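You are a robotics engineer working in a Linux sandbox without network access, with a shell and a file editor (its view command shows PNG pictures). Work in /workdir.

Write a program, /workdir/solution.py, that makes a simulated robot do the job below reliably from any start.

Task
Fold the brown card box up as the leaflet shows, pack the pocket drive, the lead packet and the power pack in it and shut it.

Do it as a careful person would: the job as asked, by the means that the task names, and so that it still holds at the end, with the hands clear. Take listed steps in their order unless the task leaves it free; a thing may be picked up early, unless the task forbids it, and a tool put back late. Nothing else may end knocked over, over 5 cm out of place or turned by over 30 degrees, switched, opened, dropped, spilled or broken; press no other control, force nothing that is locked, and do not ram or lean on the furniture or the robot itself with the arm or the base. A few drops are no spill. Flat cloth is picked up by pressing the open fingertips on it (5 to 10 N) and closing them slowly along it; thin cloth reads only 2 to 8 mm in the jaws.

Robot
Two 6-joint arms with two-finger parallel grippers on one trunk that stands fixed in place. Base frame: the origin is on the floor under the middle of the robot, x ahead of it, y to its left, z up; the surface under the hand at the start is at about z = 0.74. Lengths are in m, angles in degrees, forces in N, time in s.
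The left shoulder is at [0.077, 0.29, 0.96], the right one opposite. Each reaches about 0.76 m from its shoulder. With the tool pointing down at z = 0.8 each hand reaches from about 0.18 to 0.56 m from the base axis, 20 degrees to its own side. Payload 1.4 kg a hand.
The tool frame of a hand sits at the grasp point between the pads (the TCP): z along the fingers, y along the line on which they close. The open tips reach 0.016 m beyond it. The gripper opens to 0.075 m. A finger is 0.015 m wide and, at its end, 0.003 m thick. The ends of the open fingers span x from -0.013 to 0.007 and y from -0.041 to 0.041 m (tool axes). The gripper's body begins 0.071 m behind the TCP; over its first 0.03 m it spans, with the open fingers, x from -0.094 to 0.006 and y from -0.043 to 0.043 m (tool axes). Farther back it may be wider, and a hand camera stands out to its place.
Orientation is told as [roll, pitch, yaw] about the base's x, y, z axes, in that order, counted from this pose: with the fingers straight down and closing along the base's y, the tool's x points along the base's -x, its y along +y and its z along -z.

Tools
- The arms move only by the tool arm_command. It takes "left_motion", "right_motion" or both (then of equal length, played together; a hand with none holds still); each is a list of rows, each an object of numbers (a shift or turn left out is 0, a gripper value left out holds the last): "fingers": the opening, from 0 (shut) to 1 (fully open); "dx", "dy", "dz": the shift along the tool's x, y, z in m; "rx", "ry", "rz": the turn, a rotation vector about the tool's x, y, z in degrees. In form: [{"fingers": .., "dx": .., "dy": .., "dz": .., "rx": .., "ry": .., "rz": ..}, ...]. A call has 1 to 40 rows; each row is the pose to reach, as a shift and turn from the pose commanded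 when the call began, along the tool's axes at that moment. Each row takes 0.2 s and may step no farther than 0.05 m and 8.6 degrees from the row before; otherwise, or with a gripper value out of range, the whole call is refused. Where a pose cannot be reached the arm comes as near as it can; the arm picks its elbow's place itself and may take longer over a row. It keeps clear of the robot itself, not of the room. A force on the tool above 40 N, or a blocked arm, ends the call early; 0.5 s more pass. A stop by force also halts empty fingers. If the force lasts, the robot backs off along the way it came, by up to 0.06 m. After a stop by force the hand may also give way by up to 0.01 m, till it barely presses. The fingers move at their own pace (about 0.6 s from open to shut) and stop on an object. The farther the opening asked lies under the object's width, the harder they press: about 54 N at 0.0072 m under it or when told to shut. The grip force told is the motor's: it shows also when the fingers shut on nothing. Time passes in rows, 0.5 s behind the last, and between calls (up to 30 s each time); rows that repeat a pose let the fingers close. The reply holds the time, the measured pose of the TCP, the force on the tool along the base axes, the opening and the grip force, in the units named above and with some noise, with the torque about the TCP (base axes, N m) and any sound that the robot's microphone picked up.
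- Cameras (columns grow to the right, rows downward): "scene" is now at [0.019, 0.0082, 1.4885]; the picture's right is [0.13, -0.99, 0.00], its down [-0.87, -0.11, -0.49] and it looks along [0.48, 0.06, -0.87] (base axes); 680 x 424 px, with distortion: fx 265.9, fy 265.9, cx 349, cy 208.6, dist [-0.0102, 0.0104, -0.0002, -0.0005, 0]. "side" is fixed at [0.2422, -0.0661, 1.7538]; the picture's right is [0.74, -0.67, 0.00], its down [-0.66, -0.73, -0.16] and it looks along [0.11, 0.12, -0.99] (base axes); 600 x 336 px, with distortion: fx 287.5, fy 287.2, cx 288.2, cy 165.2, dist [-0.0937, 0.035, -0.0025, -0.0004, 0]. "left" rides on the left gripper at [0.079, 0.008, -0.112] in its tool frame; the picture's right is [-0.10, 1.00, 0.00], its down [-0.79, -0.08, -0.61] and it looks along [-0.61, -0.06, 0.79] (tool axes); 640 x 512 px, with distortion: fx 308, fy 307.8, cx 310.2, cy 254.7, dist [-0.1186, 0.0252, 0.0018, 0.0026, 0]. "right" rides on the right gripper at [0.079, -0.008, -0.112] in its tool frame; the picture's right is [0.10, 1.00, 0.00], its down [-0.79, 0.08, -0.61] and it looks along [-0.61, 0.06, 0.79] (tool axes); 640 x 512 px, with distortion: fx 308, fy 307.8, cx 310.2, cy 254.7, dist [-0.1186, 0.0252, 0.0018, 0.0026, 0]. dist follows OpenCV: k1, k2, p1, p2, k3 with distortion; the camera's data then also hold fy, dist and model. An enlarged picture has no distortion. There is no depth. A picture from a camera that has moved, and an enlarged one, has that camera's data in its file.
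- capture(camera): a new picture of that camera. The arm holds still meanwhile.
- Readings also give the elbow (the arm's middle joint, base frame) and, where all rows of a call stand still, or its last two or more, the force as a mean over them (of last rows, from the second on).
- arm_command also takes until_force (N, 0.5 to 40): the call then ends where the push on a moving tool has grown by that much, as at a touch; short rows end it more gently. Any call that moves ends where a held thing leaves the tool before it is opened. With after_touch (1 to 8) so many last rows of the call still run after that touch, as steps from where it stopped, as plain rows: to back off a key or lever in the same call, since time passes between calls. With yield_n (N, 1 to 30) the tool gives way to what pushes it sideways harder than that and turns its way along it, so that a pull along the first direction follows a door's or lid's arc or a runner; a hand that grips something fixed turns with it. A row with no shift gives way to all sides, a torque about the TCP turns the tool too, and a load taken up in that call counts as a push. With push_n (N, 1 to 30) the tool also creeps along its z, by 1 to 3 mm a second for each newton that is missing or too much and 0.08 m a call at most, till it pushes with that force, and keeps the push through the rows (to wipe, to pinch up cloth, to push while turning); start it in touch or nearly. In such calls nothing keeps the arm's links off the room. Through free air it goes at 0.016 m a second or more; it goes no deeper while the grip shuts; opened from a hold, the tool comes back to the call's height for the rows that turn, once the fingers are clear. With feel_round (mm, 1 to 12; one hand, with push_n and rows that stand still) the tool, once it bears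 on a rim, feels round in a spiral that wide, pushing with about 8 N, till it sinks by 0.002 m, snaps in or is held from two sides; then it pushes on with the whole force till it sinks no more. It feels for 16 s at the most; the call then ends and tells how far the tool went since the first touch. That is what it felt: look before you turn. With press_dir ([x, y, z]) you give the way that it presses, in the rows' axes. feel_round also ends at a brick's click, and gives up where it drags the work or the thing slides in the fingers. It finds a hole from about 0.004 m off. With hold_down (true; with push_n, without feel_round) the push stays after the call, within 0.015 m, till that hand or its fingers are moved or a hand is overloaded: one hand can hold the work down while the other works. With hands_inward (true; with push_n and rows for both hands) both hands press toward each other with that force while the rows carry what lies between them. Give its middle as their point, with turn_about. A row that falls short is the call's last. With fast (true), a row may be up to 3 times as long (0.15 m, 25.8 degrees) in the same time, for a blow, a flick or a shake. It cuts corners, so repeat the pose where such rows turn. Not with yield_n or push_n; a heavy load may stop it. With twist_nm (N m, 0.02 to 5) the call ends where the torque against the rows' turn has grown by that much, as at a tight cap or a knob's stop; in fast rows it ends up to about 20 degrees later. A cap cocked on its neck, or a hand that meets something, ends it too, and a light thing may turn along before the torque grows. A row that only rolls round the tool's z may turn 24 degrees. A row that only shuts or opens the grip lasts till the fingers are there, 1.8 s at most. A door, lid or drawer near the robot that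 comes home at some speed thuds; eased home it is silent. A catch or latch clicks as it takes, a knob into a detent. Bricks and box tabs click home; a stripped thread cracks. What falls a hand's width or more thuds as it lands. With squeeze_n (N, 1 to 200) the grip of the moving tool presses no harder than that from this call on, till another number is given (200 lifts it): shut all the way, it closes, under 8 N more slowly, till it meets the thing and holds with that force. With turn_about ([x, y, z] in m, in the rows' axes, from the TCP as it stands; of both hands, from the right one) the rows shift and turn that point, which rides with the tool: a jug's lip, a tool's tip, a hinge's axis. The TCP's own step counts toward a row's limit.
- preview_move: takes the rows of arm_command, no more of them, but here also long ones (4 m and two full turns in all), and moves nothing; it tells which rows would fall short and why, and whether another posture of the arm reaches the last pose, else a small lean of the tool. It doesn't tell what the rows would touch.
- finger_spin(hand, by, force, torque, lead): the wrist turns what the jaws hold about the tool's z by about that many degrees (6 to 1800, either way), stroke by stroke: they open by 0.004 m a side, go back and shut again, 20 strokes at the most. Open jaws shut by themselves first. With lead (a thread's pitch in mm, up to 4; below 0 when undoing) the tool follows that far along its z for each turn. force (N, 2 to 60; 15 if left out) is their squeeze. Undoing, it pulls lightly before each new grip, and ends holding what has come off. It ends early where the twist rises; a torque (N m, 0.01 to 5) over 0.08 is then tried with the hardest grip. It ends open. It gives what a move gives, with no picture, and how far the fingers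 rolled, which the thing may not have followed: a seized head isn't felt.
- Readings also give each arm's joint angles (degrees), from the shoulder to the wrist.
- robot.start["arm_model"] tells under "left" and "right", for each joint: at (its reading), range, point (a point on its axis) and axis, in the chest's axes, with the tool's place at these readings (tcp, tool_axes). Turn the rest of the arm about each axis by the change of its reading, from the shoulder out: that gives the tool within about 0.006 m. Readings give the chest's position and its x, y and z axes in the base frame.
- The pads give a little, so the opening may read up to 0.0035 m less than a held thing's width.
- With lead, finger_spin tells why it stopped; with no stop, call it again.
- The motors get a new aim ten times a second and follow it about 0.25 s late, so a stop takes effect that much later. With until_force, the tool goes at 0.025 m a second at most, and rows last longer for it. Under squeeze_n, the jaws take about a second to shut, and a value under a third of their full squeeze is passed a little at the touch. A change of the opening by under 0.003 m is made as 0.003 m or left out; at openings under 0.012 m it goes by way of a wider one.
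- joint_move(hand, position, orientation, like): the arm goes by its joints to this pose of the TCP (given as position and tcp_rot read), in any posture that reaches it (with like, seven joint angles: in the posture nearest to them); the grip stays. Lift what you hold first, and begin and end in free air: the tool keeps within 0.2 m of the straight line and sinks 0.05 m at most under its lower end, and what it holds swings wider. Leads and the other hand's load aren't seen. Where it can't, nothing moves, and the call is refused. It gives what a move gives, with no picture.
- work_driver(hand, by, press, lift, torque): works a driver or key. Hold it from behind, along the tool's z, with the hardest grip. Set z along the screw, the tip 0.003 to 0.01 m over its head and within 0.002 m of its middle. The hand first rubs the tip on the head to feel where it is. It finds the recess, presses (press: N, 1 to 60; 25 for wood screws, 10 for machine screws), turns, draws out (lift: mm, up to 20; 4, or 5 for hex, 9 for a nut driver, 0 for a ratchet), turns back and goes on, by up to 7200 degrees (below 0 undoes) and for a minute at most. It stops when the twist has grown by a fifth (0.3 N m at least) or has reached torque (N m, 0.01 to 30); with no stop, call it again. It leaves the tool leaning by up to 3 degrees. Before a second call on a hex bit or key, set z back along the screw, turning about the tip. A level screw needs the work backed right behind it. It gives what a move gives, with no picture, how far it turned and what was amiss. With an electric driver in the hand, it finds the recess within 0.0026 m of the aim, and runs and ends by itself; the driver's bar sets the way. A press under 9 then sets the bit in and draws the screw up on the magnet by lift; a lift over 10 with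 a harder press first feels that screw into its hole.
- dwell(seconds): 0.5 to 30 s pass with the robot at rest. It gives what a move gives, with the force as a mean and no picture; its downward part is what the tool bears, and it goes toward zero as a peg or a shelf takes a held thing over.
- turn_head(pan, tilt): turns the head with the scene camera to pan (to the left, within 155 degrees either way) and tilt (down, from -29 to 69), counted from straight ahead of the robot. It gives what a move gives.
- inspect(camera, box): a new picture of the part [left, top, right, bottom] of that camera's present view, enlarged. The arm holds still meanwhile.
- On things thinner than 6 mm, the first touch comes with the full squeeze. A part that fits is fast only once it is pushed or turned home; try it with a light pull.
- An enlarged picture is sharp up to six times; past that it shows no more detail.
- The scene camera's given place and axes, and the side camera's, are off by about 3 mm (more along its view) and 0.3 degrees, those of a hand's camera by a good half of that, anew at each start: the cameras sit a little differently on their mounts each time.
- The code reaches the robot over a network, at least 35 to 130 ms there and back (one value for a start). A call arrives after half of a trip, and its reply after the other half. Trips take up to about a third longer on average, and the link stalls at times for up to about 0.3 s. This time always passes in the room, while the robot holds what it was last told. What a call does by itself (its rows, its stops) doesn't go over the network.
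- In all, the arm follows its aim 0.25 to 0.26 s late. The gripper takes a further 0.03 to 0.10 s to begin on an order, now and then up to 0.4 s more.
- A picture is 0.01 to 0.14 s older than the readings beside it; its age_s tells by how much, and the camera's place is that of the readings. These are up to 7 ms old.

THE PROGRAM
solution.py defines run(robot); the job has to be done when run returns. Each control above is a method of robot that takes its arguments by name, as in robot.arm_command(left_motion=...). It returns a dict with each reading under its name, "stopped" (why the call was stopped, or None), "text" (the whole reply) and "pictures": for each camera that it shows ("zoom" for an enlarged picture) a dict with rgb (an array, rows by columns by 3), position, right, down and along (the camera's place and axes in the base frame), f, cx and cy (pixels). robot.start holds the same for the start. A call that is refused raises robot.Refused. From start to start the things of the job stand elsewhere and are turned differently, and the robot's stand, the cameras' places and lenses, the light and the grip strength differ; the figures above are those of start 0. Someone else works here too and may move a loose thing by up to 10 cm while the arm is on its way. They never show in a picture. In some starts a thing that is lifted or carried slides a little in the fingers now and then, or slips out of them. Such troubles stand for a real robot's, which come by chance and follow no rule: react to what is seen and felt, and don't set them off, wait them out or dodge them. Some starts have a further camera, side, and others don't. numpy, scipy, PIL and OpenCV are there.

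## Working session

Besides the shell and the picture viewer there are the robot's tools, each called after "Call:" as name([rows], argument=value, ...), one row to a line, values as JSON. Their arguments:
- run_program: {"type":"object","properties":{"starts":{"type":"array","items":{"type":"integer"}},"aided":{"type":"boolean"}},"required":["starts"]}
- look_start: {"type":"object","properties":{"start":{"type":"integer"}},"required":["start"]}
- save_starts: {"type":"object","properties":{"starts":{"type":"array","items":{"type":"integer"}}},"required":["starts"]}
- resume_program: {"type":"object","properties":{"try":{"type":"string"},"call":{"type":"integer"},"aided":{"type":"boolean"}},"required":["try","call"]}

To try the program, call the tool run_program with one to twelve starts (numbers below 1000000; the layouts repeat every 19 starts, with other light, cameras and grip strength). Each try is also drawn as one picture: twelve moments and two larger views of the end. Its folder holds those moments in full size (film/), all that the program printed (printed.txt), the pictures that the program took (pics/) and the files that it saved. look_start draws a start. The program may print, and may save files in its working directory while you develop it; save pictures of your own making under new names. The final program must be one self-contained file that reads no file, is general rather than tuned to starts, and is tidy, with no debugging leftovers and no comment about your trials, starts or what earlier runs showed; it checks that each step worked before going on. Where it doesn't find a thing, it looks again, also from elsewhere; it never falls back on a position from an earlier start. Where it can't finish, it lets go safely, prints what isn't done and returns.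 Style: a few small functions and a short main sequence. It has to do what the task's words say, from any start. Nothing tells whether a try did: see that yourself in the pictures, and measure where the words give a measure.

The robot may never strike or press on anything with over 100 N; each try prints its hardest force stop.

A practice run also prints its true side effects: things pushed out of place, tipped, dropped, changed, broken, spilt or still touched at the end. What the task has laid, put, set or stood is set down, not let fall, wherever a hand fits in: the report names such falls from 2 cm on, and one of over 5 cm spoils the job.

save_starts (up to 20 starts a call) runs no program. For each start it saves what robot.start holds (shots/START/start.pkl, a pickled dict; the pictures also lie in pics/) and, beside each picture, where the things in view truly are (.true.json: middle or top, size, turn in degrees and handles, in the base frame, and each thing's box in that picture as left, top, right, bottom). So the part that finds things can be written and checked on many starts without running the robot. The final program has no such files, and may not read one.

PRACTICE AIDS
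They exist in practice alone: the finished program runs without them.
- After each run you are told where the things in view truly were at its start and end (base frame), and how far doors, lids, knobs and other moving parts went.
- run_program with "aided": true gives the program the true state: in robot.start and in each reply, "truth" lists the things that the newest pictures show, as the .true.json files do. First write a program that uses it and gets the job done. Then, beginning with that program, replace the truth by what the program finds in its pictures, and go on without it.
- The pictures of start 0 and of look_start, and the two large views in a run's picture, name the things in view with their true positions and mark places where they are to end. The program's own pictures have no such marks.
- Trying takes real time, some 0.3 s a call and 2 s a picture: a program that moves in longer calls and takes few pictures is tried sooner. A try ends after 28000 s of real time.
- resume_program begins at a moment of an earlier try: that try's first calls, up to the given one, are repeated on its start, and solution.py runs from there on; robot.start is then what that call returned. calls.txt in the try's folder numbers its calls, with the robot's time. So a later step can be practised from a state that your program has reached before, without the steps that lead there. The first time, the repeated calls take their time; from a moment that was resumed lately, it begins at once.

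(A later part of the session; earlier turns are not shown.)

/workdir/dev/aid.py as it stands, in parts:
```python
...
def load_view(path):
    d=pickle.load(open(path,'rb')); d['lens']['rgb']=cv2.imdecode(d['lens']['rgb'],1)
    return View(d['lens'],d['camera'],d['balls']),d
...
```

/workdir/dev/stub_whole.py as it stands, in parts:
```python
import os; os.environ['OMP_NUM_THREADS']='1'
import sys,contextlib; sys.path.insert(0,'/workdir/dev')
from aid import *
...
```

```bash
cd /workdir; cat dev/src/30_rig.py; cat dev/aid.py
```

```text
def given_camera(picture):
    axes = np.transpose([picture['right'], picture['down'], picture['along']])
    return pose(Rotation.from_matrix(axes).as_matrix(), picture['position'])


class Rig:
    """The robot, moved along lists of joint positions, and what is known of the table."""

    def __init__(self, robot):
        self.robot, self.reading = robot, robot.start
        chest = np.array(robot.start['chest position'])
        self.lenses = robot.start['pictures']
        self.head = given_camera(self.lenses['scene'])
        self.arms = {hand: Arm(robot.start['arm_model'][hand], chest,
                               inv(self.read_tool(hand)) @ given_camera(self.lenses[hand])) for hand in HANDS}
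        self.aim = {hand: self.joints(hand) for hand in HANDS}
        self.opening = {hand: robot.start[f'{hand}_width'] for hand in HANDS}
        self.queue, self.adrift = {hand: [] for hand in HANDS}, set()
        self.box, self.mat, self.things, self.packed, self.clicks, self.effort = None, None, {}, set(), 0, 0
        self.fixtures = {'table': between((-1, -1, 0), (2, 1, TABLE)),
                         'plate': between((-0.2, -0.4, 0.81), (0.17, 0.4, 0.86)),
                         **{hand: between((0, 0.3 * s - 0.06, 0.86), (0.12, 0.3 * s + 0.06, 1)) for hand, s in SIGN.items()}}

    @property
    def place(self):
        return self.box['floor']

    def set_box(self, box):
        """Take on a new state of the box; what is packed goes along with it."""
        change, self.box = box['floor'] @ inv(self.place), box
        self.things = {name: (change @ frame if name in self.packed else frame, half)
                       for name, (frame, half) in self.things.items()}

    def read_tool(self, hand):
        rotation = Rotation.from_euler('xyz', self.reading[f'{hand}_tcp_rot'], degrees=True).as_matrix()
        return pose(rotation @ DOWN, self.reading[f'{hand}_position'])

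    def joints(self, hand):
        return self.arms[hand].inverse(self.read_tool(hand))[0]

    def tool(self, hand):
        return self.arms[hand].true_pose(self.joints(hand))

    def note(self, reply):
        self.clicks += 'click' in reply['text']
        return reply

    def wait(self, seconds):
        self.reading = self.note(self.robot.dwell(seconds=seconds))

    def turn_head(self, pan, tilt):
        self.robot.turn_head(pan=pan, tilt=tilt)
        self.head = given_camera(self.robot.capture(camera='scene')['pictures']['scene'])

    def jump(self, hand, joints):
        """Go through free air to these joints; the robot's own aim is then known exactly."""
        tool = self.arms[hand].forward(joints)[0]
        angles = Rotation.from_matrix(tool[:3, :3] @ DOWN).as_euler('xyz', degrees=True)
        self.reading = self.note(self.robot.joint_move(hand=hand, position=tool[:3, 3].tolist(), orientation=angles.tolist()))
        self.aim[hand] = joints
        self.adrift.discard(hand)

    def add(self, hand, tools, step=0.01, opening=None, force=None, point=TIP):
        """Queue rows of `step` through true poses, each with an opening and a force at `point`."""
        arm, rows, tools = self.arms[hand], self.queue[hand], np.reshape(tools, (-1, 4, 4))
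        joints, width = rows[-1] if rows else (self.aim[hand], self.opening[hand])
        widths = np.broadcast_to(width if opening is None else opening, len(tools))
        forces = np.broadcast_to(0 * Z if force is None else force, (len(tools), 3))
        for tool, goal_width, push in zip(tools, widths, forces):
            goal, count, excess = arm.joints_for(tool, push, point), 0, 2
            while excess > 1:
                count = max(count + 1, int(np.ceil(count * excess)))
                between = [arm.forward(q)[0] for q in np.linspace(joints, goal, count + 1)]
                moves = np.array([mismatch(a, b) for a, b in zip(between[1:], between)])
                excess = max(np.linalg.norm(moves[:, :3], axis=1).max() / step,
                             np.degrees(np.linalg.norm(moves[:, 3:], axis=1).max()) / min(8.3, step * 600))
            rows += zip(np.linspace(joints, goal, count + 1)[1:], np.linspace(width, goal_width, count + 1)[1:])
            joints, width = goal, goal_width

    def stay(self, hand, count, opening=None):
        joints, width = self.queue[hand][-1] if self.queue[hand] else (self.aim[hand], self.opening[hand])
        self.queue[hand] += [(joints, width if opening is None else opening)] * count

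    def align(self):
        """Let the hand with fewer rows queued wait for the other."""
        for hand in HANDS:
            self.stay(hand, len(self.queue[OTHER[hand]]) - len(self.queue[hand]))

    def rows_of(self, hand, steps):
        start, rows = inv(self.arms[hand].forward(self.aim[hand])[0]), []
        for joints, width in steps:
            move = mismatch(start @ self.arms[hand].forward(joints)[0], np.eye(4))
            values = [*move[:3], *np.degrees(move[3:]), min(width / MAX_OPENING, 1)]
            rows.append(dict(zip(('dx', 'dy', 'dz', 'rx', 'ry', 'rz', 'fingers'), map(float, values))))
        return rows

    def play(self, **options):
        """Carry out the queued rows of both hands together, going on after a slip or a wait for the other arm."""
        movers, hitches = [hand for hand in HANDS if self.queue[hand]], 0
        self.align()
        queue, self.queue = self.queue, {hand: [] for hand in HANDS}
        while queue['left']:
            motions = {f'{hand}_motion': self.rows_of(hand, queue[hand][:40]) for hand in movers}
            self.reading = self.note(self.robot.arm_command(**motions, **options))
            short = {hand: text for key, text in self.reading.items() for hand in HANDS if key.startswith(f'{hand} hand')}
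            trouble = self.reading['stopped'] or ' '.join(short.values())
            done = min(int((re.findall(r'row (\d+)', trouble) + [40])[0]), len(queue['left']))
            for hand in movers:
                self.aim[hand], self.opening[hand] = queue[hand][done - 1]
            if trouble:
                TRACE('stop', trouble, [self.reading[f'{hand}_contact_force'] for hand in HANDS])
                self.aim.update({hand: self.joints(hand) for hand in (movers if self.reading['stopped'] else short)})
                self.adrift.update(short)
                hitches, done = hitches + 1, done - 1
                if hitches > 3 or not re.search('left the tool|other arm', trouble):
                    raise Setback(f'a hand was stopped: {trouble}')
                for hand in HANDS:
                    joints, width = queue[hand][done]
                    queue[hand][done:done] = [(q, width) for q in np.linspace(self.aim[hand], joints, 4)[1:-1]]
            queue = {hand: queue[hand][done:] for hand in HANDS}

    def bound_for(self, hand):
        """The true poses that a hand's queued rows lead through."""
        return np.array([self.tool(hand)] + [self.arms[hand].true_pose(joints) for joints, _ in self.queue[hand]])


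class Rehearsal(Rig):
    """A copy of the rig, with the box elsewhere, that plans an action and stops short of moving."""

    def __init__(self, rig, place):
        vars(self).update(vars(rig), effort=0)
        self.set_box({**rig.box, 'floor': place})

    def align(self, *_):
        raise StopIteration

    add = align

    def effort_of(self, action, *arguments):
        try:
            action(self, *arguments)
        except StopIteration:
            return self.effort
        except Setback:
            return np.inf


# ---------------------------------------------------------------- planning

def orientations(most=65):
    """A grid of tool rotations that point downward, and for each the direction up to the wrist."""
    leans = [(a, b, 0) for a in range(-70, 71, 10) for b in range(-70, 71, 10) if np.hypot(a, b) <= most]
    tilts = Rotation.from_rotvec(leans, degrees=True).as_matrix()
    grid = (tilts[:, None] @ turn(Z, np.arange(-160.0, 161, 20)) @ DOWN).reshape(-1, 3, 3)
    return grid, -grid[:, :, 2]


def degrees_between(a, b):
    return np.degrees(np.arccos(np.clip(unit(a) @ unit(b), -1, 1)))


MARGIN = np.r_[np.clip(0.002 - (hand_balls(0)[:, 2] - TIP[2]) * 0.16, 0, 0.02), [0.025] * 6]


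def obstacles(rig, box):
    change = box['floor'] @ inv(rig.place)
    packed = {name: (change @ rig.things[name][0], rig.things[name][1]) for name in rig.packed}
    return {**rig.fixtures, **rig.things, **packed, **panel_blocks(box)}


def crowding(balls, blocks, touch=(), others=None):
    """How far the balls reach into their margin round the obstacles: 0 is clear, 1 is touching."""
    centres, radii = balls[..., :3], balls[..., 3]
    worst = np.zeros(radii.shape)
    for name, block in blocks.items():
        depth = 1 - (block_distance(centres, block) - radii) / MARGIN
        if name in touch:
            depth[..., :FINGER_BALLS] = 0
        elif name == 'table' or name in PANELS and abs(block[0][2, 3] - TABLE) < CARD:
            depth[..., :FINGER_BALLS] -= 0.003 / MARGIN[:FINGER_BALLS]
        worst = np.maximum(worst, depth)
    if others is not None:
        near = worst.max(-1) < 1
        squares = (centres[near] ** 2).sum(-1)[..., None] + (others[:, :3] ** 2).sum(-1) - 2 * centres[near] @ others[:, :3].T
        gaps = (np.sqrt(np.abs(squares, dtype=np.float32)) - others[:, 3].astype(np.float32)).min(-1) - radii[near]
        worst[near] = np.maximum(worst[near], 1 - gaps / 0.03)
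    return worst.max(-1)


def ranked(rig, hand, paths, taste, opening, states=None, touch=(), others=None):
    """Yield the numbers and costs of clear paths (candidates x steps of poses), the cheapest first."""
    arm, steps = rig.arms[hand], paths.shape[1]
    numbers = np.flatnonzero(np.isfinite(taste))
    joints, slack, _ = arm.inverse(paths[numbers])
    fit = (slack.min(1) > 4) & (np.abs(np.diff(joints, axis=1)).max((1, 2), initial=0) < 1.5)
    cost = (np.asarray(taste)[numbers] + 3 * np.maximum(14 - slack.min(1), 0)
            + 2 * np.maximum(np.degrees(joints[..., 2]).max(1) - 150, 0))
    order = np.argsort(np.where(fit, cost, np.inf))[:fit.sum()]
    numbers, cost = numbers[order], np.r_[cost[order], [np.inf] * 41]
    scenes, waiting = [obstacles(rig, state) for state in states or [rig.box] * steps], []
    for first in range(0, len(numbers), 40):
        batch = np.arange(first, min(first + 40, len(numbers)))
        crowd = np.zeros(len(batch))
        for k in sorted(range(steps), key=lambda k: k % 3 != 1):
            if len(batch):
                crowd = np.maximum(crowd, crowding(arm.balls(paths[numbers[batch], k], opening)[1], scenes[k], touch, others))
                batch, crowd = batch[crowd < 0.85], crowd[crowd < 0.85]
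        waiting = sorted(waiting + list(zip(cost[batch] + 100 * crowd ** 2, numbers[batch])))
        while waiting and waiting[0][0] <= cost[first + 40]:
            yield waiting.pop(0)[::-1]


def allowed(rig, hand, tools, load):
    """Whether the commands for pressing down in these poses stay within the joints' range and off the robot's plate."""
    arm = rig.arms[hand]
    slack, balls = arm.balls(np.array([arm.forward(arm.joints_for(tool, -load * Z))[0] for tool in tools]), 0.02)
    return slack.min() > 0.7 and (block_distance(balls[..., :3], rig.fixtures['plate']) > balls[..., 3]).all()


def swept(rig, hand, path, opening):
    """A thinned set of balls over all that an arm passes through on a path."""
    balls = rig.arms[hand].balls(np.reshape(path, (-1, 4, 4)), opening)[1].reshape(-1, 4)
    return balls[np.unique(np.round(balls / (0.016, 0.016, 0.016, 0.01)), axis=0, return_index=True)[1]]


def standing(rig, hand):
    return swept(rig, hand, rig.tool(hand), rig.opening[hand])


def travel(rig, hand, goal, opening=None):
    """Queue the clearest of a few routes through free air, after the other hand's rows if need be."""
    arm, start, other = rig.arms[hand], rig.bound_for(hand)[-1], OTHER[hand]
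    width, ahead = max(rig.opening[hand], opening or 0), rig.bound_for(other)
    ahead = ahead[min(len(rig.queue[hand]), len(ahead) - 1):]
    others = swept(rig, other, ahead[::-2], MAX_OPENING), swept(rig, other, ahead[-1], MAX_OPENING)
    blocks, away, routes = obstacles(rig, rig.box), unit((goal - ahead[-1])[:3, 3] * (1, 1, 0)), []
    for aside, wait, rise, drop in itertools.product((0, 0.06, 0.12), range(len(ahead) < 2, 2), *[(0, 0.06, 0.13)] * 2):
        stops = [shifted(start, Z * rise + away * aside * (rise > 0)), shifted(goal, Z * drop + away * aside), goal]
        joints, slack, _ = arm.inverse(np.array([start] + stops))
        if slack[1:3].min() < min(2, slack[0] - 1e-6) and rise + drop + aside:
            continue
        way = np.concatenate([np.linspace(a, b, n + 2)[1:-1] for a, b, n in zip(joints, joints[1:], (2, 12, 2))])
        balls = arm.balls(np.array([arm.forward(q)[0] for q in way]), width)[1]
        crowd = np.maximum(crowding(balls, blocks), 1.2 * crowding(balls, {}, others=others[wait])).max()
        routes.append((crowd + rise + drop + aside + 0.1 * wait, len(routes), crowd, wait, stops[0 if rise else 1:]))
        if crowd < 0.05 or aside and min(routes)[2] < 0.5:
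            break
    *_, crowd, wait, stops = min(routes)
    TRACE('route', hand, crowd)
    if wait:
        rig.align()
    rig.add(hand, stops, 0.045, opening)

"""practice only: truth and printing"""
import pickle, sys, time
import sol
from sol import *
np.set_printoptions(precision=1,suppress=True,linewidth=200)
ITEMS={'pocket drive':(0.098,0.054,0.017),'lead packet':(0.1,0.042,0.022),'power pack':(0.06,0.042,0.026)}
SH=lambda n:''.join(w[0] for w in n.split()) if ' ' in n else n
def truth(r):
    B=None;ang={};things={};z=None
    for t in r.get('truth') or []:
        n=t['name'].replace('brown card box ','').replace('lid wing','wing').replace('lid flap','flap')
        if n=='brown card box': B=flat_pose(*t['centre'][:2],t['yaw']+90); z=(t['centre'][2],t['tilt'])
        elif 'now' in t: ang[n]=t['now']
        elif n in ITEMS: things[n]=(pose(turn(Z,t['yaw']),t['centre']),np.array(ITEMS[n])/2)
    return B,ang,things,z
def fmt(x):
    if isinstance(x,(float,np.floating)): return f'{x:.2f}' if abs(x)<2 else f'{x:.1f}'
    return str(x)
VERBOSE=False; ROUTE=0.8
def describe(rig,tool):
    L=inv(rig.place)@tool; f=lambda v:','.join(str(int(round(x))) for x in v)
    return f'up {f(-L[:2,2]*100)} cam {f(L[:2,0]*100)} tip {f(carry(L,TIP)*1e3)}'
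def trace(*a):
    if a[0]=='observe':
        rig=a[1]; B,ang,_,z=truth(rig.reading); t=f'{rig.n} SEEN {a[2]:.2f} '+angles_text(rig.box)+f' at {rig.place[:2,3]*1e3} {yaw_of(rig.place):.1f}'
        bad={k:v for k,v in ang.items() if abs(v-rig.box[k])>3}
        if bad: t+=' TRUE '+' '.join(f'{SH(k)}={v:.0f}' for k,v in bad.items())
        print(t); save(rig)
    elif a[0]=='plan' and isinstance(a[1],Rehearsal): pass
    elif a[0]=='step': print(f'{getattr(a[1],"n",0)} STEP',*a[2:],f't={a[1].reading.get("t",0):.0f}'); hasattr(a[1],'n') and save(a[1])
    elif a[0]=='thing':
        _,_,th,_=truth(a[1].reading); t=f'  thing {a[2]} {a[3]} {a[4]:.2f} {a[5][:2,3]*1e3} {yaw_of(a[5]):.0f}'
        if len(a)>6: t=f'  look {SH(a[2])} {a[4]:.2f} {(inv(a[6])@a[5])[:2,3]*1e3} {yaw_of(inv(a[6])@a[5]):.0f}'
        print(t)
    elif a[0]=='plan': print(f'  plan {a[2][0]} {SH(a[3])} {a[4]:.0f}',describe(a[1],a[5][2]),'|',a[6] is not None and describe(a[1],a[6]))
    elif a[0]=='route':
        if a[2]>ROUTE: print('  ROUTE',a[1],f'{a[2]:.2f}')
    elif a[0]=='push':
        if VERBOSE: print('   push',*map(fmt,a[1:]))
    else: print(*map(fmt,a))
def angles_text(ang): return ' '.join(f'{SH(k)}={v:.0f}' for k,v in sorted(ang.items()) if k!='floor' and abs(v)>2.5)
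def say(rig,tag,r=None):
    B,ang,_,z=truth(r or rig.reading); t=f'{rig.n} {tag}: TRUE '+angles_text(ang)
    if B is not None and rig.box:
        D=inv(rig.place)@B; t+=f' box {D[:2,3]*1e3} {yaw_of(D):.0f}'+(f' {z}' if z[1] or z[0]>0.7425 else '')
    print(t)
def save(rig):
    pickle.dump({k:v for k,v in rig.__dict__.items() if k not in('robot','reading') and not callable(v)},open(f'state_{rig.n}.pkl','wb'))
def begin(robot,state=None,keep=False):
    if state:
        rig=Rig.__new__(Rig); rig.packed=set(); rig.adrift=set(); rig.effort=0; rig.__dict__.update(pickle.load(open(state,'rb'))); rig.robot=robot; rig.queue={h:[] for h in HANDS}; rig.reading=robot.start if 'left_position' in robot.start else robot.dwell(seconds=0.5); rig.n+='left_position' not in robot.start
    else:
        rig=Rig(robot); rig.n=0
    def note(r):
        Rig.note(rig,r); rig.n+=1
        for l in r['text'].split('\n'):
            if any(w in l for w in('sound','click','thud','heard')): print('   ',rig.n,l[:200])
        return r
    rig.note=note; sol.TRACE=trace
    if True:
        plain=sol.take_view
        def kept(rig,camera,points):
            v=plain(rig,camera,points); rig.n+=1
            if not keep: return v
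            balls=np.concatenate([rig.arms[h].balls(rig.tool(h),rig.opening[h])[1] for h in HANDS])
            lens=dict(v.lens); lens['rgb']=cv2.imencode('.png',lens['rgb'])[1]
            pickle.dump(dict(name=camera,lens=lens,camera=v.camera,balls=balls,box=rig.box and dict(rig.box),things=dict(rig.things),truth=rig.reading.get('truth')),open(f'view_{rig.n:04d}.pkl','wb'))
            return v
        sol.take_view=kept
    return rig
def load_view(path):
    d=pickle.load(open(path,'rb')); d['lens']['rgb']=cv2.imdecode(d['lens']['rgb'],1)
    return View(d['lens'],d['camera'],d['balls']),d
def overlay(view,box,blocks=(),scale=1):
    im=view.lens['rgb'][:,:,::-1].copy(); im[np.isnan(view.colour[...,0]),0]=160
    im=cv2.resize(im,None,fx=scale,fy=scale,interpolation=cv2.INTER_CUBIC)
    shown,_,px,nn=visible_edges(view,panel_frames(box),blocks)
    good=np.nan_to_num(edge_strength(view,px,nn,2)).max(1)>0.35
    for p,g in zip(px[shown],good[shown]): cv2.circle(im,tuple(((p+.5)*scale).astype(int).tolist()),1,(0,255,255) if g else (0,0,255),-1)
    for c in block_corners(blocks): cv2.polylines(im,[cv2.convexHull((view.pixels(c)*scale).astype(np.int32))],True,(255,0,255),1)
    return im
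def shot(rig,tag,cams=('scene',),centre=(-0.06,0,0.03),half=0.12):
    """zoomed pictures of the box, saved as shot_N_tag_cam.png"""
    P=square(rig.place@pose(place=centre),half,0.02)
    for cam in cams:
        if cam=='side' and 'side' not in rig.lenses: continue
        frame=rig.head if cam=='scene' else given_camera(rig.lenses['side']) if cam=='side' else rig.arms[cam].camera(rig.joints(cam))
        lens=rig.lenses[cam]; px=project(lens,frame,P); size=np.array(lens['rgb'].shape[1::-1])
        h=size*min((np.ptp(px,axis=0)/size).max()*0.5,0.5); m=np.clip((px.min(0)+px.max(0))/2,h,size-h)
        r=rig.robot.inspect(camera=cam,box=np.r_[m-h,m+h].astype(int).tolist()); rig.n+=1
        cv2.imwrite(f'shot_{rig.n:03d}_{tag}_{cam}.png',r['pictures']['zoom']['rgb'][:,:,::-1])
    say(rig,tag,r)
def filming(rig,cams=('scene',),**k):
    """a picture after each push"""
    def tr(*a):
        trace(*a)
        if a[0] in('push','rolled'): shot(rig,f'{a[0]}',cams,**k)
    sol.TRACE=tr

def peaks(rig,**k):
    """a picture at the end of each dwell"""
    plain=rig.wait
    def wait(s): plain(s); shot(rig,'peak',('scene',),**k)
    rig.wait=wait
mid=lambda x,y,yaw: flat_pose(x,y,yaw)@pose(place=(-0.107,0,0))
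def wall(rig,tag,hand='right'):
    r=rig.robot.inspect(camera='scene',box=[280,120,520,270]); rig.n+=1
    cv2.imwrite(f'shot_{rig.n:03d}_{tag}.png',r['pictures']['zoom']['rgb'][:,:,::-1])
    B,a,_,z=truth(r); L=inv(rig.place)@rig.tool(hand); D=inv(rig.place)@B if B is not None else np.eye(4)
    print(rig.n,tag,' '.join(f'{SH(k)}={a.get(k,np.nan):.1f}' for k in FRONT),f"w={rig.reading[hand+'_width']*1e3:.1f} g={rig.reading[hand+'_gripper_force']}",'tip',carry(L,TIP)*1e3,'up',-L[:2,2]*57.3,'box',D[:2,3]*1e3,z and z[1],'clicks',rig.clicks)
```

```bash
cd /workdir; cat dev/src/40_vision.py
```

```text
# ---------------------------------------------------------------- seeing

def project(lens, camera, points):
    local = (points - camera[:3, 3]) @ camera[:3, :3]
    return local[..., :2] / np.maximum(local[..., 2:], 0.01) * lens['f'] + (lens['cx'], lens['cy'])


class View:
    """A picture as brightness, redness and yellowness beyond the mat's; blank behind the arms."""

    def __init__(self, picture, camera, balls):
        self.lens, self.camera = picture, camera
        logs = np.log(cv2.GaussianBlur(picture['rgb'].astype(np.float32), (0, 0), 0.9) + 6)
        self.colour = logs @ np.float32([[1 / 3, 1, 0], [1 / 3, -1, 1], [1 / 3, 0, -1]])
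        green = (self.colour[..., 2] - self.colour[..., 1] > 0.17) & (self.colour[..., 1] < 0) & (self.colour[..., 0] > 4)
        self.colour -= np.median(self.colour[green], 0) if green.mean() > 0.02 else np.float32((4.8, -0.18, 0.06))
        depths = (balls[:, :3] - camera[:3, 3]) @ camera[:3, 2]
        for ball, depth in zip(balls, depths):
            if depth > 2.5 * ball[3] + 0.02:
                centre = self.pixels(ball[:3]).astype(int).tolist()
                cv2.circle(self.colour, centre, int((ball[3] + 0.003) / depth * picture['f']), [np.nan] * 3, -1)

    def pixels(self, points):
        return project(self.lens, self.camera, points)

    def sample(self, pixels):
        return cv2.remap(self.colour, pixels.astype(np.float32), None, cv2.INTER_LINEAR, borderValue=[np.nan] * 3)


def take_view(rig, camera, points):
    """A picture of the part of a camera's field that holds these points."""
    frame = rig.head if camera == 'scene' else rig.arms[camera].camera(rig.joints(camera))
    lens = rig.lenses[camera]
    pixels, size = project(lens, frame, points), np.array(lens['rgb'].shape[1::-1])
    half = size * min((np.ptp(pixels, axis=0) / size).max() * 0.55, 0.5)
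    middle = np.clip((pixels.min(0) + pixels.max(0)) / 2, half, size - half)
    reply = rig.robot.inspect(camera=camera, box=np.r_[middle - half, middle + half].astype(int).tolist())
    balls = np.concatenate([rig.arms[hand].balls(rig.tool(hand), rig.opening[hand])[1] for hand in HANDS])
    return View(reply['pictures']['zoom'], frame, balls)


def outline_samples(step=0.005):
    """Points along each panel's outline, with the panel's number and the outward direction."""
    samples = []
    for number, (*_, outline) in enumerate(PANELS.values()):
        sense = np.sign(cv2.contourArea(outline.astype(np.float32), True))
        for a, b in zip(outline, np.roll(outline, -1, 0)):
            count = int(np.linalg.norm(b - a) / step)
            outward = unit(((b - a)[1], (a - b)[0], 0)) * sense
            samples += [(number, (*(a + (b - a) * (k + 0.5) / count), CARD / 2), outward) for k in range(count)]
    return [np.array(column) for column in zip(*samples)]


OWNER, OUTLINE, OUTWARD = outline_samples()


def outline_points(frames, local=OUTLINE):
    frames = np.array(list(frames.values()))[OWNER]
    return np.einsum('nij,nj->ni', frames[:, :3, :3], local) + frames[:, :3, 3]


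def visible_edges(view, frames, blockers):
    """Which outline samples show as edges, where on the card they lie, their pixels and normals."""
    axes = np.array(list(frames.values()))[OWNER, :3, :3]
    points, outward = outline_points(frames), np.einsum('nij,nj->ni', axes, OUTWARD)
    sight = view.camera[:3, 3] - points
    face = np.sign((sight * axes[:, :, 2]).sum(1)) * ((sight * outward).sum(1) < 0)
    local = OUTLINE + np.outer(face, Z * CARD / 2)
    blocks = [panel_block(name, frame) for name, frame in frames.items()] + list(blockers)
    into, halves = inv(np.array([block[0] for block in blocks])), np.array([block[1] for block in blocks])[:, None]
    covered = (np.abs(carry(into, points + outward * 0.0035)) < halves).all(-1)
    start = carry(into, points + unit(sight) * 0.005)
    ray = carry(into, view.camera[:3, 3])[:, None] - start + 1e-12
    a, b = (halves - start) / ray, (-halves - start) / ray
    covered |= np.maximum(np.minimum(a, b).max(-1), 0) < np.minimum(np.maximum(a, b).min(-1), 1)
    covered[OWNER, np.arange(len(OWNER))] = False
    points = outline_points(frames, local)
    pixels = view.pixels(points)
    along = view.pixels(points + np.cross(axes[:, :, 2], outward) * 0.001) - pixels
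    normals = unit(along[:, ::-1] * (1, -1) + 1e-9)
    normals *= np.sign((normals * (view.pixels(points + outward * 0.001) - pixels)).sum(1))[:, None]
    return ~covered.any(0), local, pixels, normals


def like_card(colour):
    return ramp(np.abs(colour[..., 1] - 0.38), 0.17, 0.11) * ramp(colour[..., 2], 0.04, 0.12)


def edge_strength(view, pixels, normals, reach):
    """For each whole offset along the normals, how much the picture looks like an edge of card."""
    offsets = np.arange(-reach - 3, reach + 4)
    colours = view.sample(pixels[:, None] + normals[:, None] * offsets[:, None])
    step = np.linalg.norm((colours[:, 2:-4] - colours[:, 4:-2]) * (0.6, 2, 1), axis=-1)
    return like_card(colours[:, :-6]) * step / (step + 0.12)


def fit_edges(views, scene, spread, reaches, blockers=()):
    """Fit the values that `scene` turns into panel frames; also give the share of edges found."""
    values = np.zeros(len(spread))
    for reach in reaches:
        frames, matches, expected = scene(values), [], 0
        for view in views:
            shown, local, pixels, normals = visible_edges(view, frames, blockers)
            strength = edge_strength(view, pixels, normals, reach)
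            shown &= np.isfinite(strength[:, reach])
            strength = np.nan_to_num(strength)
            best = (strength * (1 - 0.3 * np.linspace(-1, 1, 2 * reach + 1) ** 2))[:, 1:-1].argmax(1) + 1
            before, peak, after = np.take_along_axis(strength, best[:, None] + [-1, 0, 1], 1).T
            offset = best - reach + np.clip((before - after) / (2 * (before + after - 2 * peak) - 1e-6), -1, 1)
            found = shown & (peak > 0.35)
            matches.append((view, found, local, (pixels + normals * offset[:, None])[found], normals[found]))
            expected += shown.sum()

        def residual(values):
            frames = scene(values)
            return np.concatenate([((view.pixels(outline_points(frames, local)[found]) - goal) * normals).sum(1)
                                   for view, found, local, goal, normals in matches])

        misfit, scale = residual(values), reach / 3
        slope = np.array([residual(values + step) - misfit for step in np.diag(spread) * 1e-3]).T * 1e3
        change = np.zeros(len(spread))
        for _ in range(5):
            weight = 0.1 / (scale ** 2 + (misfit + slope @ change) ** 2)
            change = -np.linalg.solve(slope.T @ (slope * weight[:, None]) + np.eye(len(spread)),
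                                      slope.T @ (weight * misfit) + values / spread)
        values = values + change * spread
    return values, (np.abs(misfit + slope @ change) < 2).sum() / max(expected, 1)


def edge_score(views, frames, blockers, reach=2):
    """How well the pictures bear out the edges of these panel frames."""
    score = 0
    for view in views:
        shown, _, pixels, normals = visible_edges(view, frames, blockers)
        score += np.nansum(edge_strength(view, pixels, normals, reach).max(1)[shown] - 0.4)
    return score


def locate(view, parts, near, reach, turns, step):
    """The level pose around `near` at which each part's silhouette stands out most in its likeness."""
    size = int((max(np.linalg.norm(corners, axis=-1).max() for _, corners in parts) * 1.2 + 0.03) / step)
    count, eye, results = int(reach / step), view.camera[:3, 3], []
    axis = np.arange(-size - count, size + count + 1) * step
    ground = np.stack(np.meshgrid(axis + near[0, 3], axis + near[1, 3], near[2, 3]), -1)[:, :, 0]
    colours = view.sample(view.pixels(ground))
    pictures = [np.nan_to_num(likeness(colours)).astype(np.float32) for likeness, _ in parts]
    for angle in turns:
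        fit = 1
        for picture, (_, corners) in zip(pictures, parts):
            points = carry(near @ pose(turn(Z, angle)), corners)
            shadows = eye + (points - eye) * (near[2, 3] - eye[2]) / (points[..., 2:] - eye[2])
            mask = np.zeros((2 * size + 1,) * 2, np.float32)
            for shadow in np.round(((shadows - near[:3, 3])[..., :2] / step + size) * 8).astype(np.int32):
                cv2.fillConvexPoly(mask, cv2.convexHull(shadow), 1.0, shift=3)
            ring = cv2.dilate(mask, np.ones((2 * round(0.006 / step) + 1,) * 2)) - mask
            fit = fit * np.maximum(cv2.matchTemplate(picture, mask / mask.sum() - ring / ring.sum(), cv2.TM_CCORR), 0)
        _, score, _, (column, row) = cv2.minMaxLoc(fit)
        results.append((score, (column - count) * step, (row - count) * step, angle))
    score, x, y, angle = max(results)
    return shifted(near @ pose(turn(Z, angle)), (x, y, 0)), score


def ramp(value, none, full):
    return np.clip((value - none) / (full - none), 0, 1)


def like_mat(colour):
    return ramp(np.hypot(colour[..., 1], colour[..., 2]), 0.14, 0.08)


def like_orange(colour):
    return ramp(colour[..., 1], 0.45, 0.6) * ramp(colour[..., 2], 0.2, 0.35)


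def like_blue(colour):
    return ramp(colour[..., 1], -0.15, -0.4) * ramp(colour[..., 2], -0.2, -0.45)


def like_plain(colour):
    return ramp(np.hypot(colour[..., 1] - 0.15, colour[..., 2] + 0.08), 0.2, 0.1)


def like_white(colour):
    return like_plain(colour) * ramp(colour[..., 0], -0.7, 0.4)


def like_black(colour):
    return ramp(colour[..., 0], -0.2, -1) * (1 - like_orange(colour))


def slab(low, high, width, bottom, top):
    return np.array([list(itertools.product((low, high), (-width / 2, width / 2), (bottom, top)))]) / 1000


# Each thing's size, the score from which it counts as seen, and the parts that it is known by.
THINGS = {
    'pocket drive': ((0.098, 0.054, 0.017), 0.05, [(like_orange, slab(-48, 48, 53, 2, 16)),
                                                   (like_plain, slab(-40, 40, 42, 17, 17))]),
    'lead packet': ((0.1, 0.042, 0.022), 0.05, [(like_white, slab(-28, 50, 42, 0, 22)),
                                                (like_blue, slab(-50, -28, 42, 22, 22))]),
    'power pack': ((0.06, 0.042, 0.026), 0.12, [(like_black, slab(-30, 30, 42, 0, 26)),
                                                (like_white, slab(-21, 21, 24, 26, 26))])}


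def square(frame, half, height=0.0):
    return frame[:3, 3] + np.array(list(itertools.product((-half, half), (-half, half), (0, height))))


def spot_thing(view, name, near, reach, swing):
    """A thing's pose on its base and its score, searched around a pose."""
    for reach, turns, step in ((reach, range(-swing, swing + 1, 8), 0.003), (0.012, range(-8, 9, 2), 0.001)):
        near, score = locate(view, THINGS[name][2], near, reach, turns, step)
    return near, score


def find_blank(rig):
    """Find the flat blank and, by it, how the head's camera truly sits."""
    ahead = flat_pose(0.42, 0, 0)
    view = take_view(rig, 'scene', square(ahead, 0.33))
    rough = locate(view, [(like_card, card_corners(flat_box(np.eye(4))))], ahead, 0.2, range(-42, 43, 3), 0.003)[0]
    view = take_view(rig, 'scene', card_corners(flat_box(rough)).reshape(-1, 3))
    values, share = fit_edges([view], lambda values: panel_frames(flat_box(rough @ twist(values))),
                              [0.02, 0.02, 0.006, 0.006, 0.006, 0.1], (16, 10, 6, 4, 3), [rig.fixtures['plate']])
    if share < 0.6:
        raise Setback('the flat box is not in view')
    seen = rough @ twist(values)
    rig.box = flat_box(flat_pose(seen[0, 3], seen[1, 3], yaw_of(seen)))
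    rig.head = rig.place @ inv(seen) @ rig.head
    return share


def fence_mat(rig, near, far, right, left):
    """Note the free part of the mat, and keep the hands off what stands round it."""
    rig.mat = near, far, right, left

    def board(x, y):
        frame, half = between((0, y, -0.1), (0.4, 1, 0.5))
        return pose(turn(Y, 20), (x, 0, TABLE)) @ frame, half

    rig.fixtures.update(leaflet=board(far, right + 0.01), poster=board(far - 0.05, left + 0.02),
                        leads=between((0, left + 0.04, 0), (2, 1, TABLE + 0.01)),
                        hub=between((0, left + 0.14, 0), (2, 1, TABLE + 0.1)))


def find_mat(rig):
    """Measure the mat between its side edges and up to the leaflet behind the blank."""
    corners = card_corners(rig.box).reshape(-1, 3)
    xs, ys = (rig.place[i, 3] + np.arange(low, 0.42, 0.002) for i, low in enumerate((-0.1, -0.42)))
    ground = np.stack(np.meshgrid(xs, ys, [TABLE], indexing='ij'), -1)[:, :, 0]
    view = take_view(rig, 'scene', ground[::20, ::20].reshape(-1, 3))
    green = like_mat(view.sample(view.pixels(ground))) > 0.5
    across = ys[green[xs < corners[:, 0].max()].mean(0) > 0.15]
    middle = np.median(across[[0, -1]]) if len(across) else np.nan
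    if not 0.45 < np.ptp(across if len(across) else 0) < 0.57:
        raise Setback('the mat is not in view')
    bare = green[:, np.abs(ys - middle) < 0.18].mean(1) < 0.15
    far = xs[(bare & (xs > corners[:, 0].max() - 0.01)).argmax()]
    fence_mat(rig, corners[:, 0].min(), max(far, corners[:, 0].max()), across[0], across[-1])
    TRACE('mat', np.array(rig.mat) * 1e3)


def find_table(rig):
    """Find the blank and the mat; where they don't show, turn the head and look again."""
    for glance in (0, 58), (15, 50), (-15, 66), None:
        try:
            find_blank(rig)
            return find_mat(rig)
        except Setback:
            if not glance:
                raise
            rig.turn_head(*glance)


def sighting(rig, hand, search):
    """The joints and the true pose of a hand's camera, measured on the flat blank."""
    view = take_view(rig, hand, card_corners(rig.box).reshape(-1, 3))

    def scene(values):
        return panel_frames(flat_box(view.camera @ twist(values) @ inv(view.camera) @ rig.place))

    starts = [np.radians((0, 0, 0, a, b, 0)) for a, b in itertools.product(np.arange(-search, search + 1), repeat=2)]
    first = max(starts, key=lambda values: edge_score([view], scene(values), (), 5))
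    values, share = fit_edges([view], lambda values: scene(values + first), [0.012] * 3 + [0.05] * 3,
                              (24, 16, 12, 8, 6, 4, 3, 3), [rig.fixtures['plate']])
    return (rig.joints(hand), view.camera @ inv(twist(values + first))), share


def survey_poses(rig, hand, count=7):
    """Widely different tool poses from which a hand's camera sees the blank."""
    arm = rig.arms[hand]
    tools = pose(orientations(45)[0], carry(rig.place, (0.03, 0.03 * SIGN[hand], 0)), carry(arm.mount, (0, -0.09, 0.3)))
    slack, balls = arm.balls(tools, MAX_OPENING)
    tools = tools[(slack > 10) & ((tools @ arm.mount)[:, 2, 2] < -0.4)
                  & (crowding(balls, obstacles(rig, rig.box), others=standing(rig, OTHER[hand])) <= 0)]
    joints = arm.inverse(tools)[0] * (2, 2, 2, 1, 1, 0.6)
    picks = [np.linalg.norm(joints - joints.mean(0), axis=1).argmin()]
    while len(picks) < count:
        picks.append(np.linalg.norm(joints[:, None] - joints[picks], axis=-1).min(1).argmax())
    return tools[picks[:1] + sorted(picks[1:], key=lambda k: SIGN[hand] * joints[k, 5])]


def calibrate(rig, hand):
    """Learn where a hand truly is for its readings, by looking at the blank from several poses."""
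    arm, samples = rig.arms[hand], []
    arm.errors = 0 * arm.errors
    for tool in [*survey_poses(rig, hand), rest_pose(hand)]:
        travel(rig, hand, tool)
        rig.play()
        sample, share = sighting(rig, hand, 3 if samples else 8)
        if share > 0.6:
            samples.append(sample)
            misfits = arm.calibrate(samples)
    while len(samples) >= 4 and misfits.max() > 0.002:
        TRACE('misfits', misfits * 1e3)
        del samples[misfits.argmax()]
        misfits = arm.calibrate(samples)
    if len(samples) < 4:
        raise Setback(f'the {hand} hand does not see the box')
    TRACE('misfits', misfits * 1e3)


def look_at_box(rig, box):
    corners = card_corners(box).reshape(-1, 3)
    points = np.concatenate([corners + 0.03 * sense for sense in (1, -1)] + [square(box['floor'], 0.1, 0.07)])
    return [take_view(rig, camera, points) for camera in ('scene',) + HANDS]


def match_box(rig, box, outcomes):
    """The state near this one, with one of the outcomes, that fits new pictures best, and the share of edges found."""
    views, blockers = look_at_box(rig, box), [rig.fixtures['plate'], *rig.things.values()]

    def changed(values):
        return {**box, 'floor': box['floor'] @ flat_pose(*values[:3], 0),
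                **{name: box[name] + change for name, change in zip(loose, values[3:])}}

    for bend, slack, reaches in ((0.5, 5, (16, 10, 6)), (6, 2, (8, 5, 4, 3))):
        box = max(({**box, **outcome} for outcome in outcomes),
                  key=lambda guess: edge_score(views, panel_frames(guess), blockers, slack))
        loose = loose_creases(box)
        values, share = fit_edges(views, lambda values: panel_frames(changed(values)),
                                  [0.01, 0.01, 3] + [bend] * len(loose), reaches, blockers)
        box = changed(values)
    return share, box


def observe(rig, outcomes=({},)):
    """Measure where the box is and how far its creases are bent, given what may have changed."""
    share, box = match_box(rig, rig.box, outcomes)
    if share < 0.6:
        TRACE('poor', share)
        wide = take_view(rig, 'scene', square(rig.place @ pose(place=0.07 * X), 0.3))
        shapes = [card_corners({**state, 'floor': np.eye(4)}) for state in (box, rig.box)]
        place, _ = max((locate(wide, [(like_card, shape)], rig.place, 0.14, range(-45, 46, 3), 0.003) for shape in shapes),
                       key=lambda found: found[1])
        share, box = max((share, box), match_box(rig, {**rig.box, 'floor': place}, outcomes), key=lambda found: found[0])
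    if share < 0.4:
        raise Setback('the box is not in view')
    rig.set_box(box)
    TRACE('observe', rig, share)


def note_thing(rig, name, frame):
    half = np.array(THINGS[name][0]) / 2
    rig.things[name] = flat_pose(*frame[:2, 3], yaw_of(frame), TABLE + half[2]), half


def footing(rig, name):
    frame, half = rig.things[name]
    return shifted(frame, -Z * half[2])


def find_things(rig, *names):
    """Search for things near their last places, then all over the mat, then with the hands' cameras."""
    middle, names = flat_pose(np.mean(rig.mat[:2]), np.mean(rig.mat[2:]), 0), list(names)
    for camera in ('scene',) + HANDS:
        view = take_view(rig, camera, square(middle, 0.34))
        for name in names[:]:
            last = [(footing(rig, name), 0.12)] if name in rig.things else []
            for near, reach in last + [(middle, 0.36)]:
                frame, score = spot_thing(view, name, near, reach, 180)
                TRACE('thing', rig, name, camera, score, frame)
                if score > THINGS[name][1]:
                    note_thing(rig, name, frame)
                    names.remove(name)
                    break
        if not names:
            return
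    raise Setback(f'the {names[0]} is not in view')
```

```bash
cd /workdir; cut -c1-170 runs/064_start21/log.txt; echo ------; cut -c1-170 runs/064_start24/log.txt | head -70
```

```text
mat [ 136.7  638.9 -300.1  197.9]
  thing pocket drive scene 0.19 [ 452.8 -271.1] -26
  thing lead packet scene 0.47 [ 260.8 -272.1] -154
  thing power pack scene 0.22 [301.8 192.9] -154
misfits [0.8 1.5 1.9 0.7 1.3 1.  1.8 0.9]
misfits [1.4 1.1 0.8 1.7 1.3 1.2 1.3 1.5]
41 SEEN 0.99  at [307.5 -32.2] 1.7
  plan r pd 13 up -17,1 cam -98,3 tip 239,-272,6 | False
  look pd 0.21 [-1.8  1.4] -0
  look pd 0.21 [-0.9 -0.4] 2
grip pocket drive 54.0 53.8
  look pd 0.07 [ 2. -1.] -0
  plan r lp 11 up 17,-1 cam -98,3 tip 116,-269,6 | False
  look lp 0.63 [ 1.8 -0.9] -2
  look lp 0.41 [ 0. -0.] -0
grip lead packet 42.0 41.1
  look lp 0.00 [30. 30.] 24
Setback: the lead packet has moved
  thing pocket drive scene 0.22 [ 552.9 -294.1] 178
  thing lead packet scene 0.47 [ 260.8 -272.1] -154
  thing power pack scene 0.21 [301.8 192.9] 28
  plan r lp 11 up 17,-1 cam -98,3 tip 116,-269,6 | False
  look lp 0.68 [ 1.4 -1.8] -2
  look lp 0.46 [0.4 0.9] -0
grip lead packet 42.0 41.1
stop stopped in row 6 (right hand): the held thing left the tool; the commanded pose is now the measured one [[0.3, 1.2, 0.5], [3.7, 0.4, -1.3]]
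Setback: the lead packet is not in the fingers
  thing pocket drive scene 0.22 [ 552.9 -294.1] -4
  thing lead packet scene 0.41 [ 322.8 -270.1] -164
  thing power pack scene 0.21 [301.8 192.9] -152
  plan r lp 2 up 0,0 cam -100,3 tip 118,-269,5 | False
  look lp 0.63 [ 1.  -0.3] -0
  look lp 0.56 [-1.   0.3] -0
grip lead packet 42.0 41.3
stop stopped in row 2 (right hand): the held thing left the tool; the commanded pose is now the measured one [[-0.1, 0.3, -0.8], [0.6, 0.6, 0.7]]
Setback: the lead packet is not in the fingers
  thing pocket drive scene 0.22 [ 552.9 -294.1] -4
  thing lead packet scene 0.42 [ 322.8 -270.1] -164
  thing power pack scene 0.21 [301.8 192.9] 28
101 STEP left back ear pry_ear 0 t=152
  plan l lbe 0 up -22,18 cam -94,22 tip 113,117,4 | up 0,0 cam -47,88 tip 0,0,2
pry 7.5 5.5
107 SEEN 0.92 lbe=29 at [307.2 -32.2] 1.6
107 STEP left back ear fold_ear 0 t=171
  plan l lbe 22 up 0,0 cam -100,3 tip 120,111,15 | up 0,-17 cam -75,65 tip 0,0,3
116 SEEN 0.98 lbe=94 at [306.8 -31.9] 1.7
116 STEP right side crease_side 0 t=197
  plan l lbe 29 up -4,60 cam 4,80 tip 69,110,58 | up 0,0 cam -75,67 tip 0,-113,2
stop stopped in row 5 (right hand): the force on the tool passed its limit at 47 N (the readings are from after the stop); the commanded pose is now the measured one [[5.
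Setback: a hand was stopped: stopped in row 5 (right hand): the force on the tool passed its limit at 47 N (the readings are from after the stop); the commanded pose is n
125 SEEN 0.97 lbe=86 rs=4 at [307.1 -30.8] 1.4
125 STEP right side crease_side 1 t=222
  plan l lbe 34 up 5,62 cam -6,79 tip 72,109,61 | up 0,0 cam -75,66 tip 0,-113,2
Setback: something blocks the left hand
133 SEEN 0.98 lbe=87 at [309.4 -32.6] 1.2
133 STEP right side crease_side 2 t=246
  plan l lbe 38 up 3,62 cam -3,79 tip 72,109,58 | up 0,-17 cam -75,65 tip 0,-113,3
stop stopped in row 15 (right hand): the force on the tool passed its limit at 46 N (the readings are from after the stop); the commanded pose is now the measured one [[3
Setback: a hand was stopped: stopped in row 15 (right hand): the force on the tool passed its limit at 46 N (the readings are from after the stop); the commanded pose is 
142 SEEN 0.97 lbe=83 rfe=3 rs=5 at [307.7 -32.9] 1.5
142 STEP right side crease_side 3 t=272
  plan l lbe 45 up 7,74 cam -10,67 tip 74,107,62 | up 0,-17 cam -93,36 tip 0,-113,3
stop stopped in row 16 (right hand): the force on the tool passed its limit at 47 N (the readings are from after the stop); the commanded pose is now the measured one [[3
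Setback: a hand was stopped: stopped in row 16 (right hand): the force on the tool passed its limit at 47 N (the readings are from after the stop); the commanded pose is 
151 SEEN 0.97 lbe=80 rs=4 at [305.7 -35.1] 2.0
Setback: the right side does not stay folded
------
mat [ 205.1  684.3 -297.7  198.3]
  thing pocket drive scene 0.22 [ 291.7 -252.7] -28
  thing lead packet scene 0.49 [ 487.7 -247.7] 162
  thing power pack scene 0.27 [552.7 121.3] 54
misfits [1.  0.9 0.4 0.8 0.6 0.6 0.5 0.5]
misfits [1.4 0.9 0.8 0.8 1.1 0.4 0.8 0.8]
41 SEEN 1.00  at [384.3 -27.6] -8.3
  plan l pp 59 up -57,-8 cam -81,-12 tip 11,227,7 | False
  look pp 0.21 [-2.4 -1.8] 2
  look pp 0.14 [-3.6 -0. ] -0
grip power pack 42.0 41.8
  look pp 0.01 [14. 30.] -16
Setback: the power pack has moved
  thing pocket drive scene 0.22 [ 291.7 -252.7] 152
  thing lead packet scene 0.48 [ 488.7 -247.7] 162
  thing power pack scene 0.26 [551.7 122.3] -124
  plan r lp 14 up -26,-4 cam -96,-14 tip 223,-237,6 | False
  look lp 0.53 [0.6 1.3] -2
  look lp 0.30 [-0.3  0.9] -0
grip lead packet 42.0 41.0
  look lp 0.00 [30. 30.] 24
Setback: the lead packet has moved
  thing pocket drive scene 0.22 [ 291.7 -252.7] -28
  thing lead packet scene 0.44 [ 488.7 -248.7] 162
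  thing power pack scene 0.26 [551.7 122.3] 56
  plan r pd 3 up 0,0 cam -99,-14 tip 24,-266,6 | False
  look pd 0.23 [-2.6 -1.4] 0
  look pd 0.23 [ 0.5 -0.9] 0
grip pocket drive 54.0 54.0
  look pd 0.08 [ 3. -1.] 0
  plan l pp 62 up -49,-7 cam -86,-12 tip 10,227,7 | False
  look pp 0.19 [-2.8 -3.1] -0
  look pp 0.13 [-3.6 -0. ] -0
grip power pack 42.0 41.6
  look pp 0.00 [-3.  6.] 24
Setback: the power pack has moved
  thing pocket drive scene 0.21 [ 370.9 -291.7] 178
  thing lead packet scene 0.43 [ 488.7 -248.7] 162
  thing power pack scene 0.26 [551.7 121.3] -124
  plan r lp 14 up -26,-4 cam -96,-14 tip 223,-237,6 | False
  look lp 0.55 [-0.6  1.9] -2
  look lp 0.35 [-0.3  0.9] -0
grip lead packet 42.0 40.8
  look lp 0.00 [30. 30.] 24
Setback: the lead packet has moved
  thing pocket drive scene 0.21 [ 369.9 -291.7] -2
  thing lead packet scene 0.45 [ 487.7 -250.7] 160
  thing power pack scene 0.26 [551.7 121.3] 56
  plan l pp 63 up -49,-7 cam -86,-12 tip 10,227,7 | False
  look pp 0.19 [-2.8 -3.1] -0
  look pp 0.14 [-2.8  0.5] 2
grip power pack 42.0 42.0
  look pp 0.01 [-5.  5.] 22
Setback: the power pack has moved
  thing pocket drive scene 0.21 [ 370.9 -291.7] 178
  thing lead packet scene 0.45 [ 487.7 -250.7] 160
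  thing power pack scene 0.26 [550.7 119.3] 56
  plan r lp 14 up -26,-4 cam -96,-14 tip 223,-237,6 | False
  look lp 0.57 [0.6 1.3] -0
  look lp 0.32 [0.6 1.3] -0
grip lead packet 42.0 40.8
  look lp 0.00 [30. 30.] 24
Setback: the lead packet has moved
  thing pocket drive scene 0.21 [ 370.9 -291.7] -2
  thing lead packet scene 0.44 [ 486.7 -251.7] 160
  thing power pack scene 0.26 [551.7 120.3] -126
156 STEP left back ear pry_ear 0 t=248
  plan l lbe 31 up -66,27 cam -70,10 tip 112,118,6 | up 0,0 cam -62,78 tip 0,0,2
pry 7.5 6.7
162 SEEN 0.94 lbe=26 at [384.8 -28. ] -8.3
```

```bash
cd /workdir; ls runs/064_start24/*.pkl | head -60 | xargs -n1 basename | tr '\n' ' '; cat > /tmp/v1.py <<'E'
import sys,glob; sys.path.insert(0,'/workdir/dev')
from aid import *
ims=[]
for f in sorted(glob.glob('runs/064_start24/view_*.pkl')):
    n=int(f[-8:-4])
    if 41<n<90:
        v,d=load_view(f)
        if d['name']!='scene':
            im=v.lens['rgb'][:,:,::-1].copy(); im[np.isnan(v.colour[...,0]),0]=200
            cv2.putText(im,f'{n} {d["name"]}',(10,30),0,1,(0,0,255),2)
            ims.append(cv2.resize(im,(480,384)))
print(len(ims))
while len(ims)%3: ims.append(0*ims[0])
cv2.imwrite('/tmp/a.png',np.vstack([np.hstack(ims[i:i+3]) for i in range(0,min(len(ims),9),3)]))
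E
python /tmp/v1.py
```

```text
state_156.pkl state_162.pkl state_171.pkl state_181.pkl state_190.pkl state_199.pkl state_208.pkl state_218.pkl state_227.pkl state_237.pkl state_243.pkl state_249.pkl state_255.pkl state_261.pkl state_264.pkl state_41.pkl view_0003.pkl view_0004.pkl view_0005.pkl view_0006.pkl view_0008.pkl view_0010.pkl view_0012.pkl view_0014.pkl view_0016.pkl view_0018.pkl view_0020.pkl view_0022.pkl view_0024.pkl view_0026.pkl view_0028.pkl view_0030.pkl view_0032.pkl view_0034.pkl view_0036.pkl view_0038.pkl view_0039.pkl view_0040.pkl view_0041.pkl view_0043.pkl view_0045.pkl view_0053.pkl view_0059.pkl view_0061.pkl view_0063.pkl view_0070.pkl view_0075.pkl view_0077.pkl view_0079.pkl view_0086.pkl view_0091.pkl view_0093.pkl view_0100.pkl view_0106.pkl view_0108.pkl view_0110.pkl view_0118.pkl view_0123.pkl view_0125.pkl view_0127.pkl 9
```

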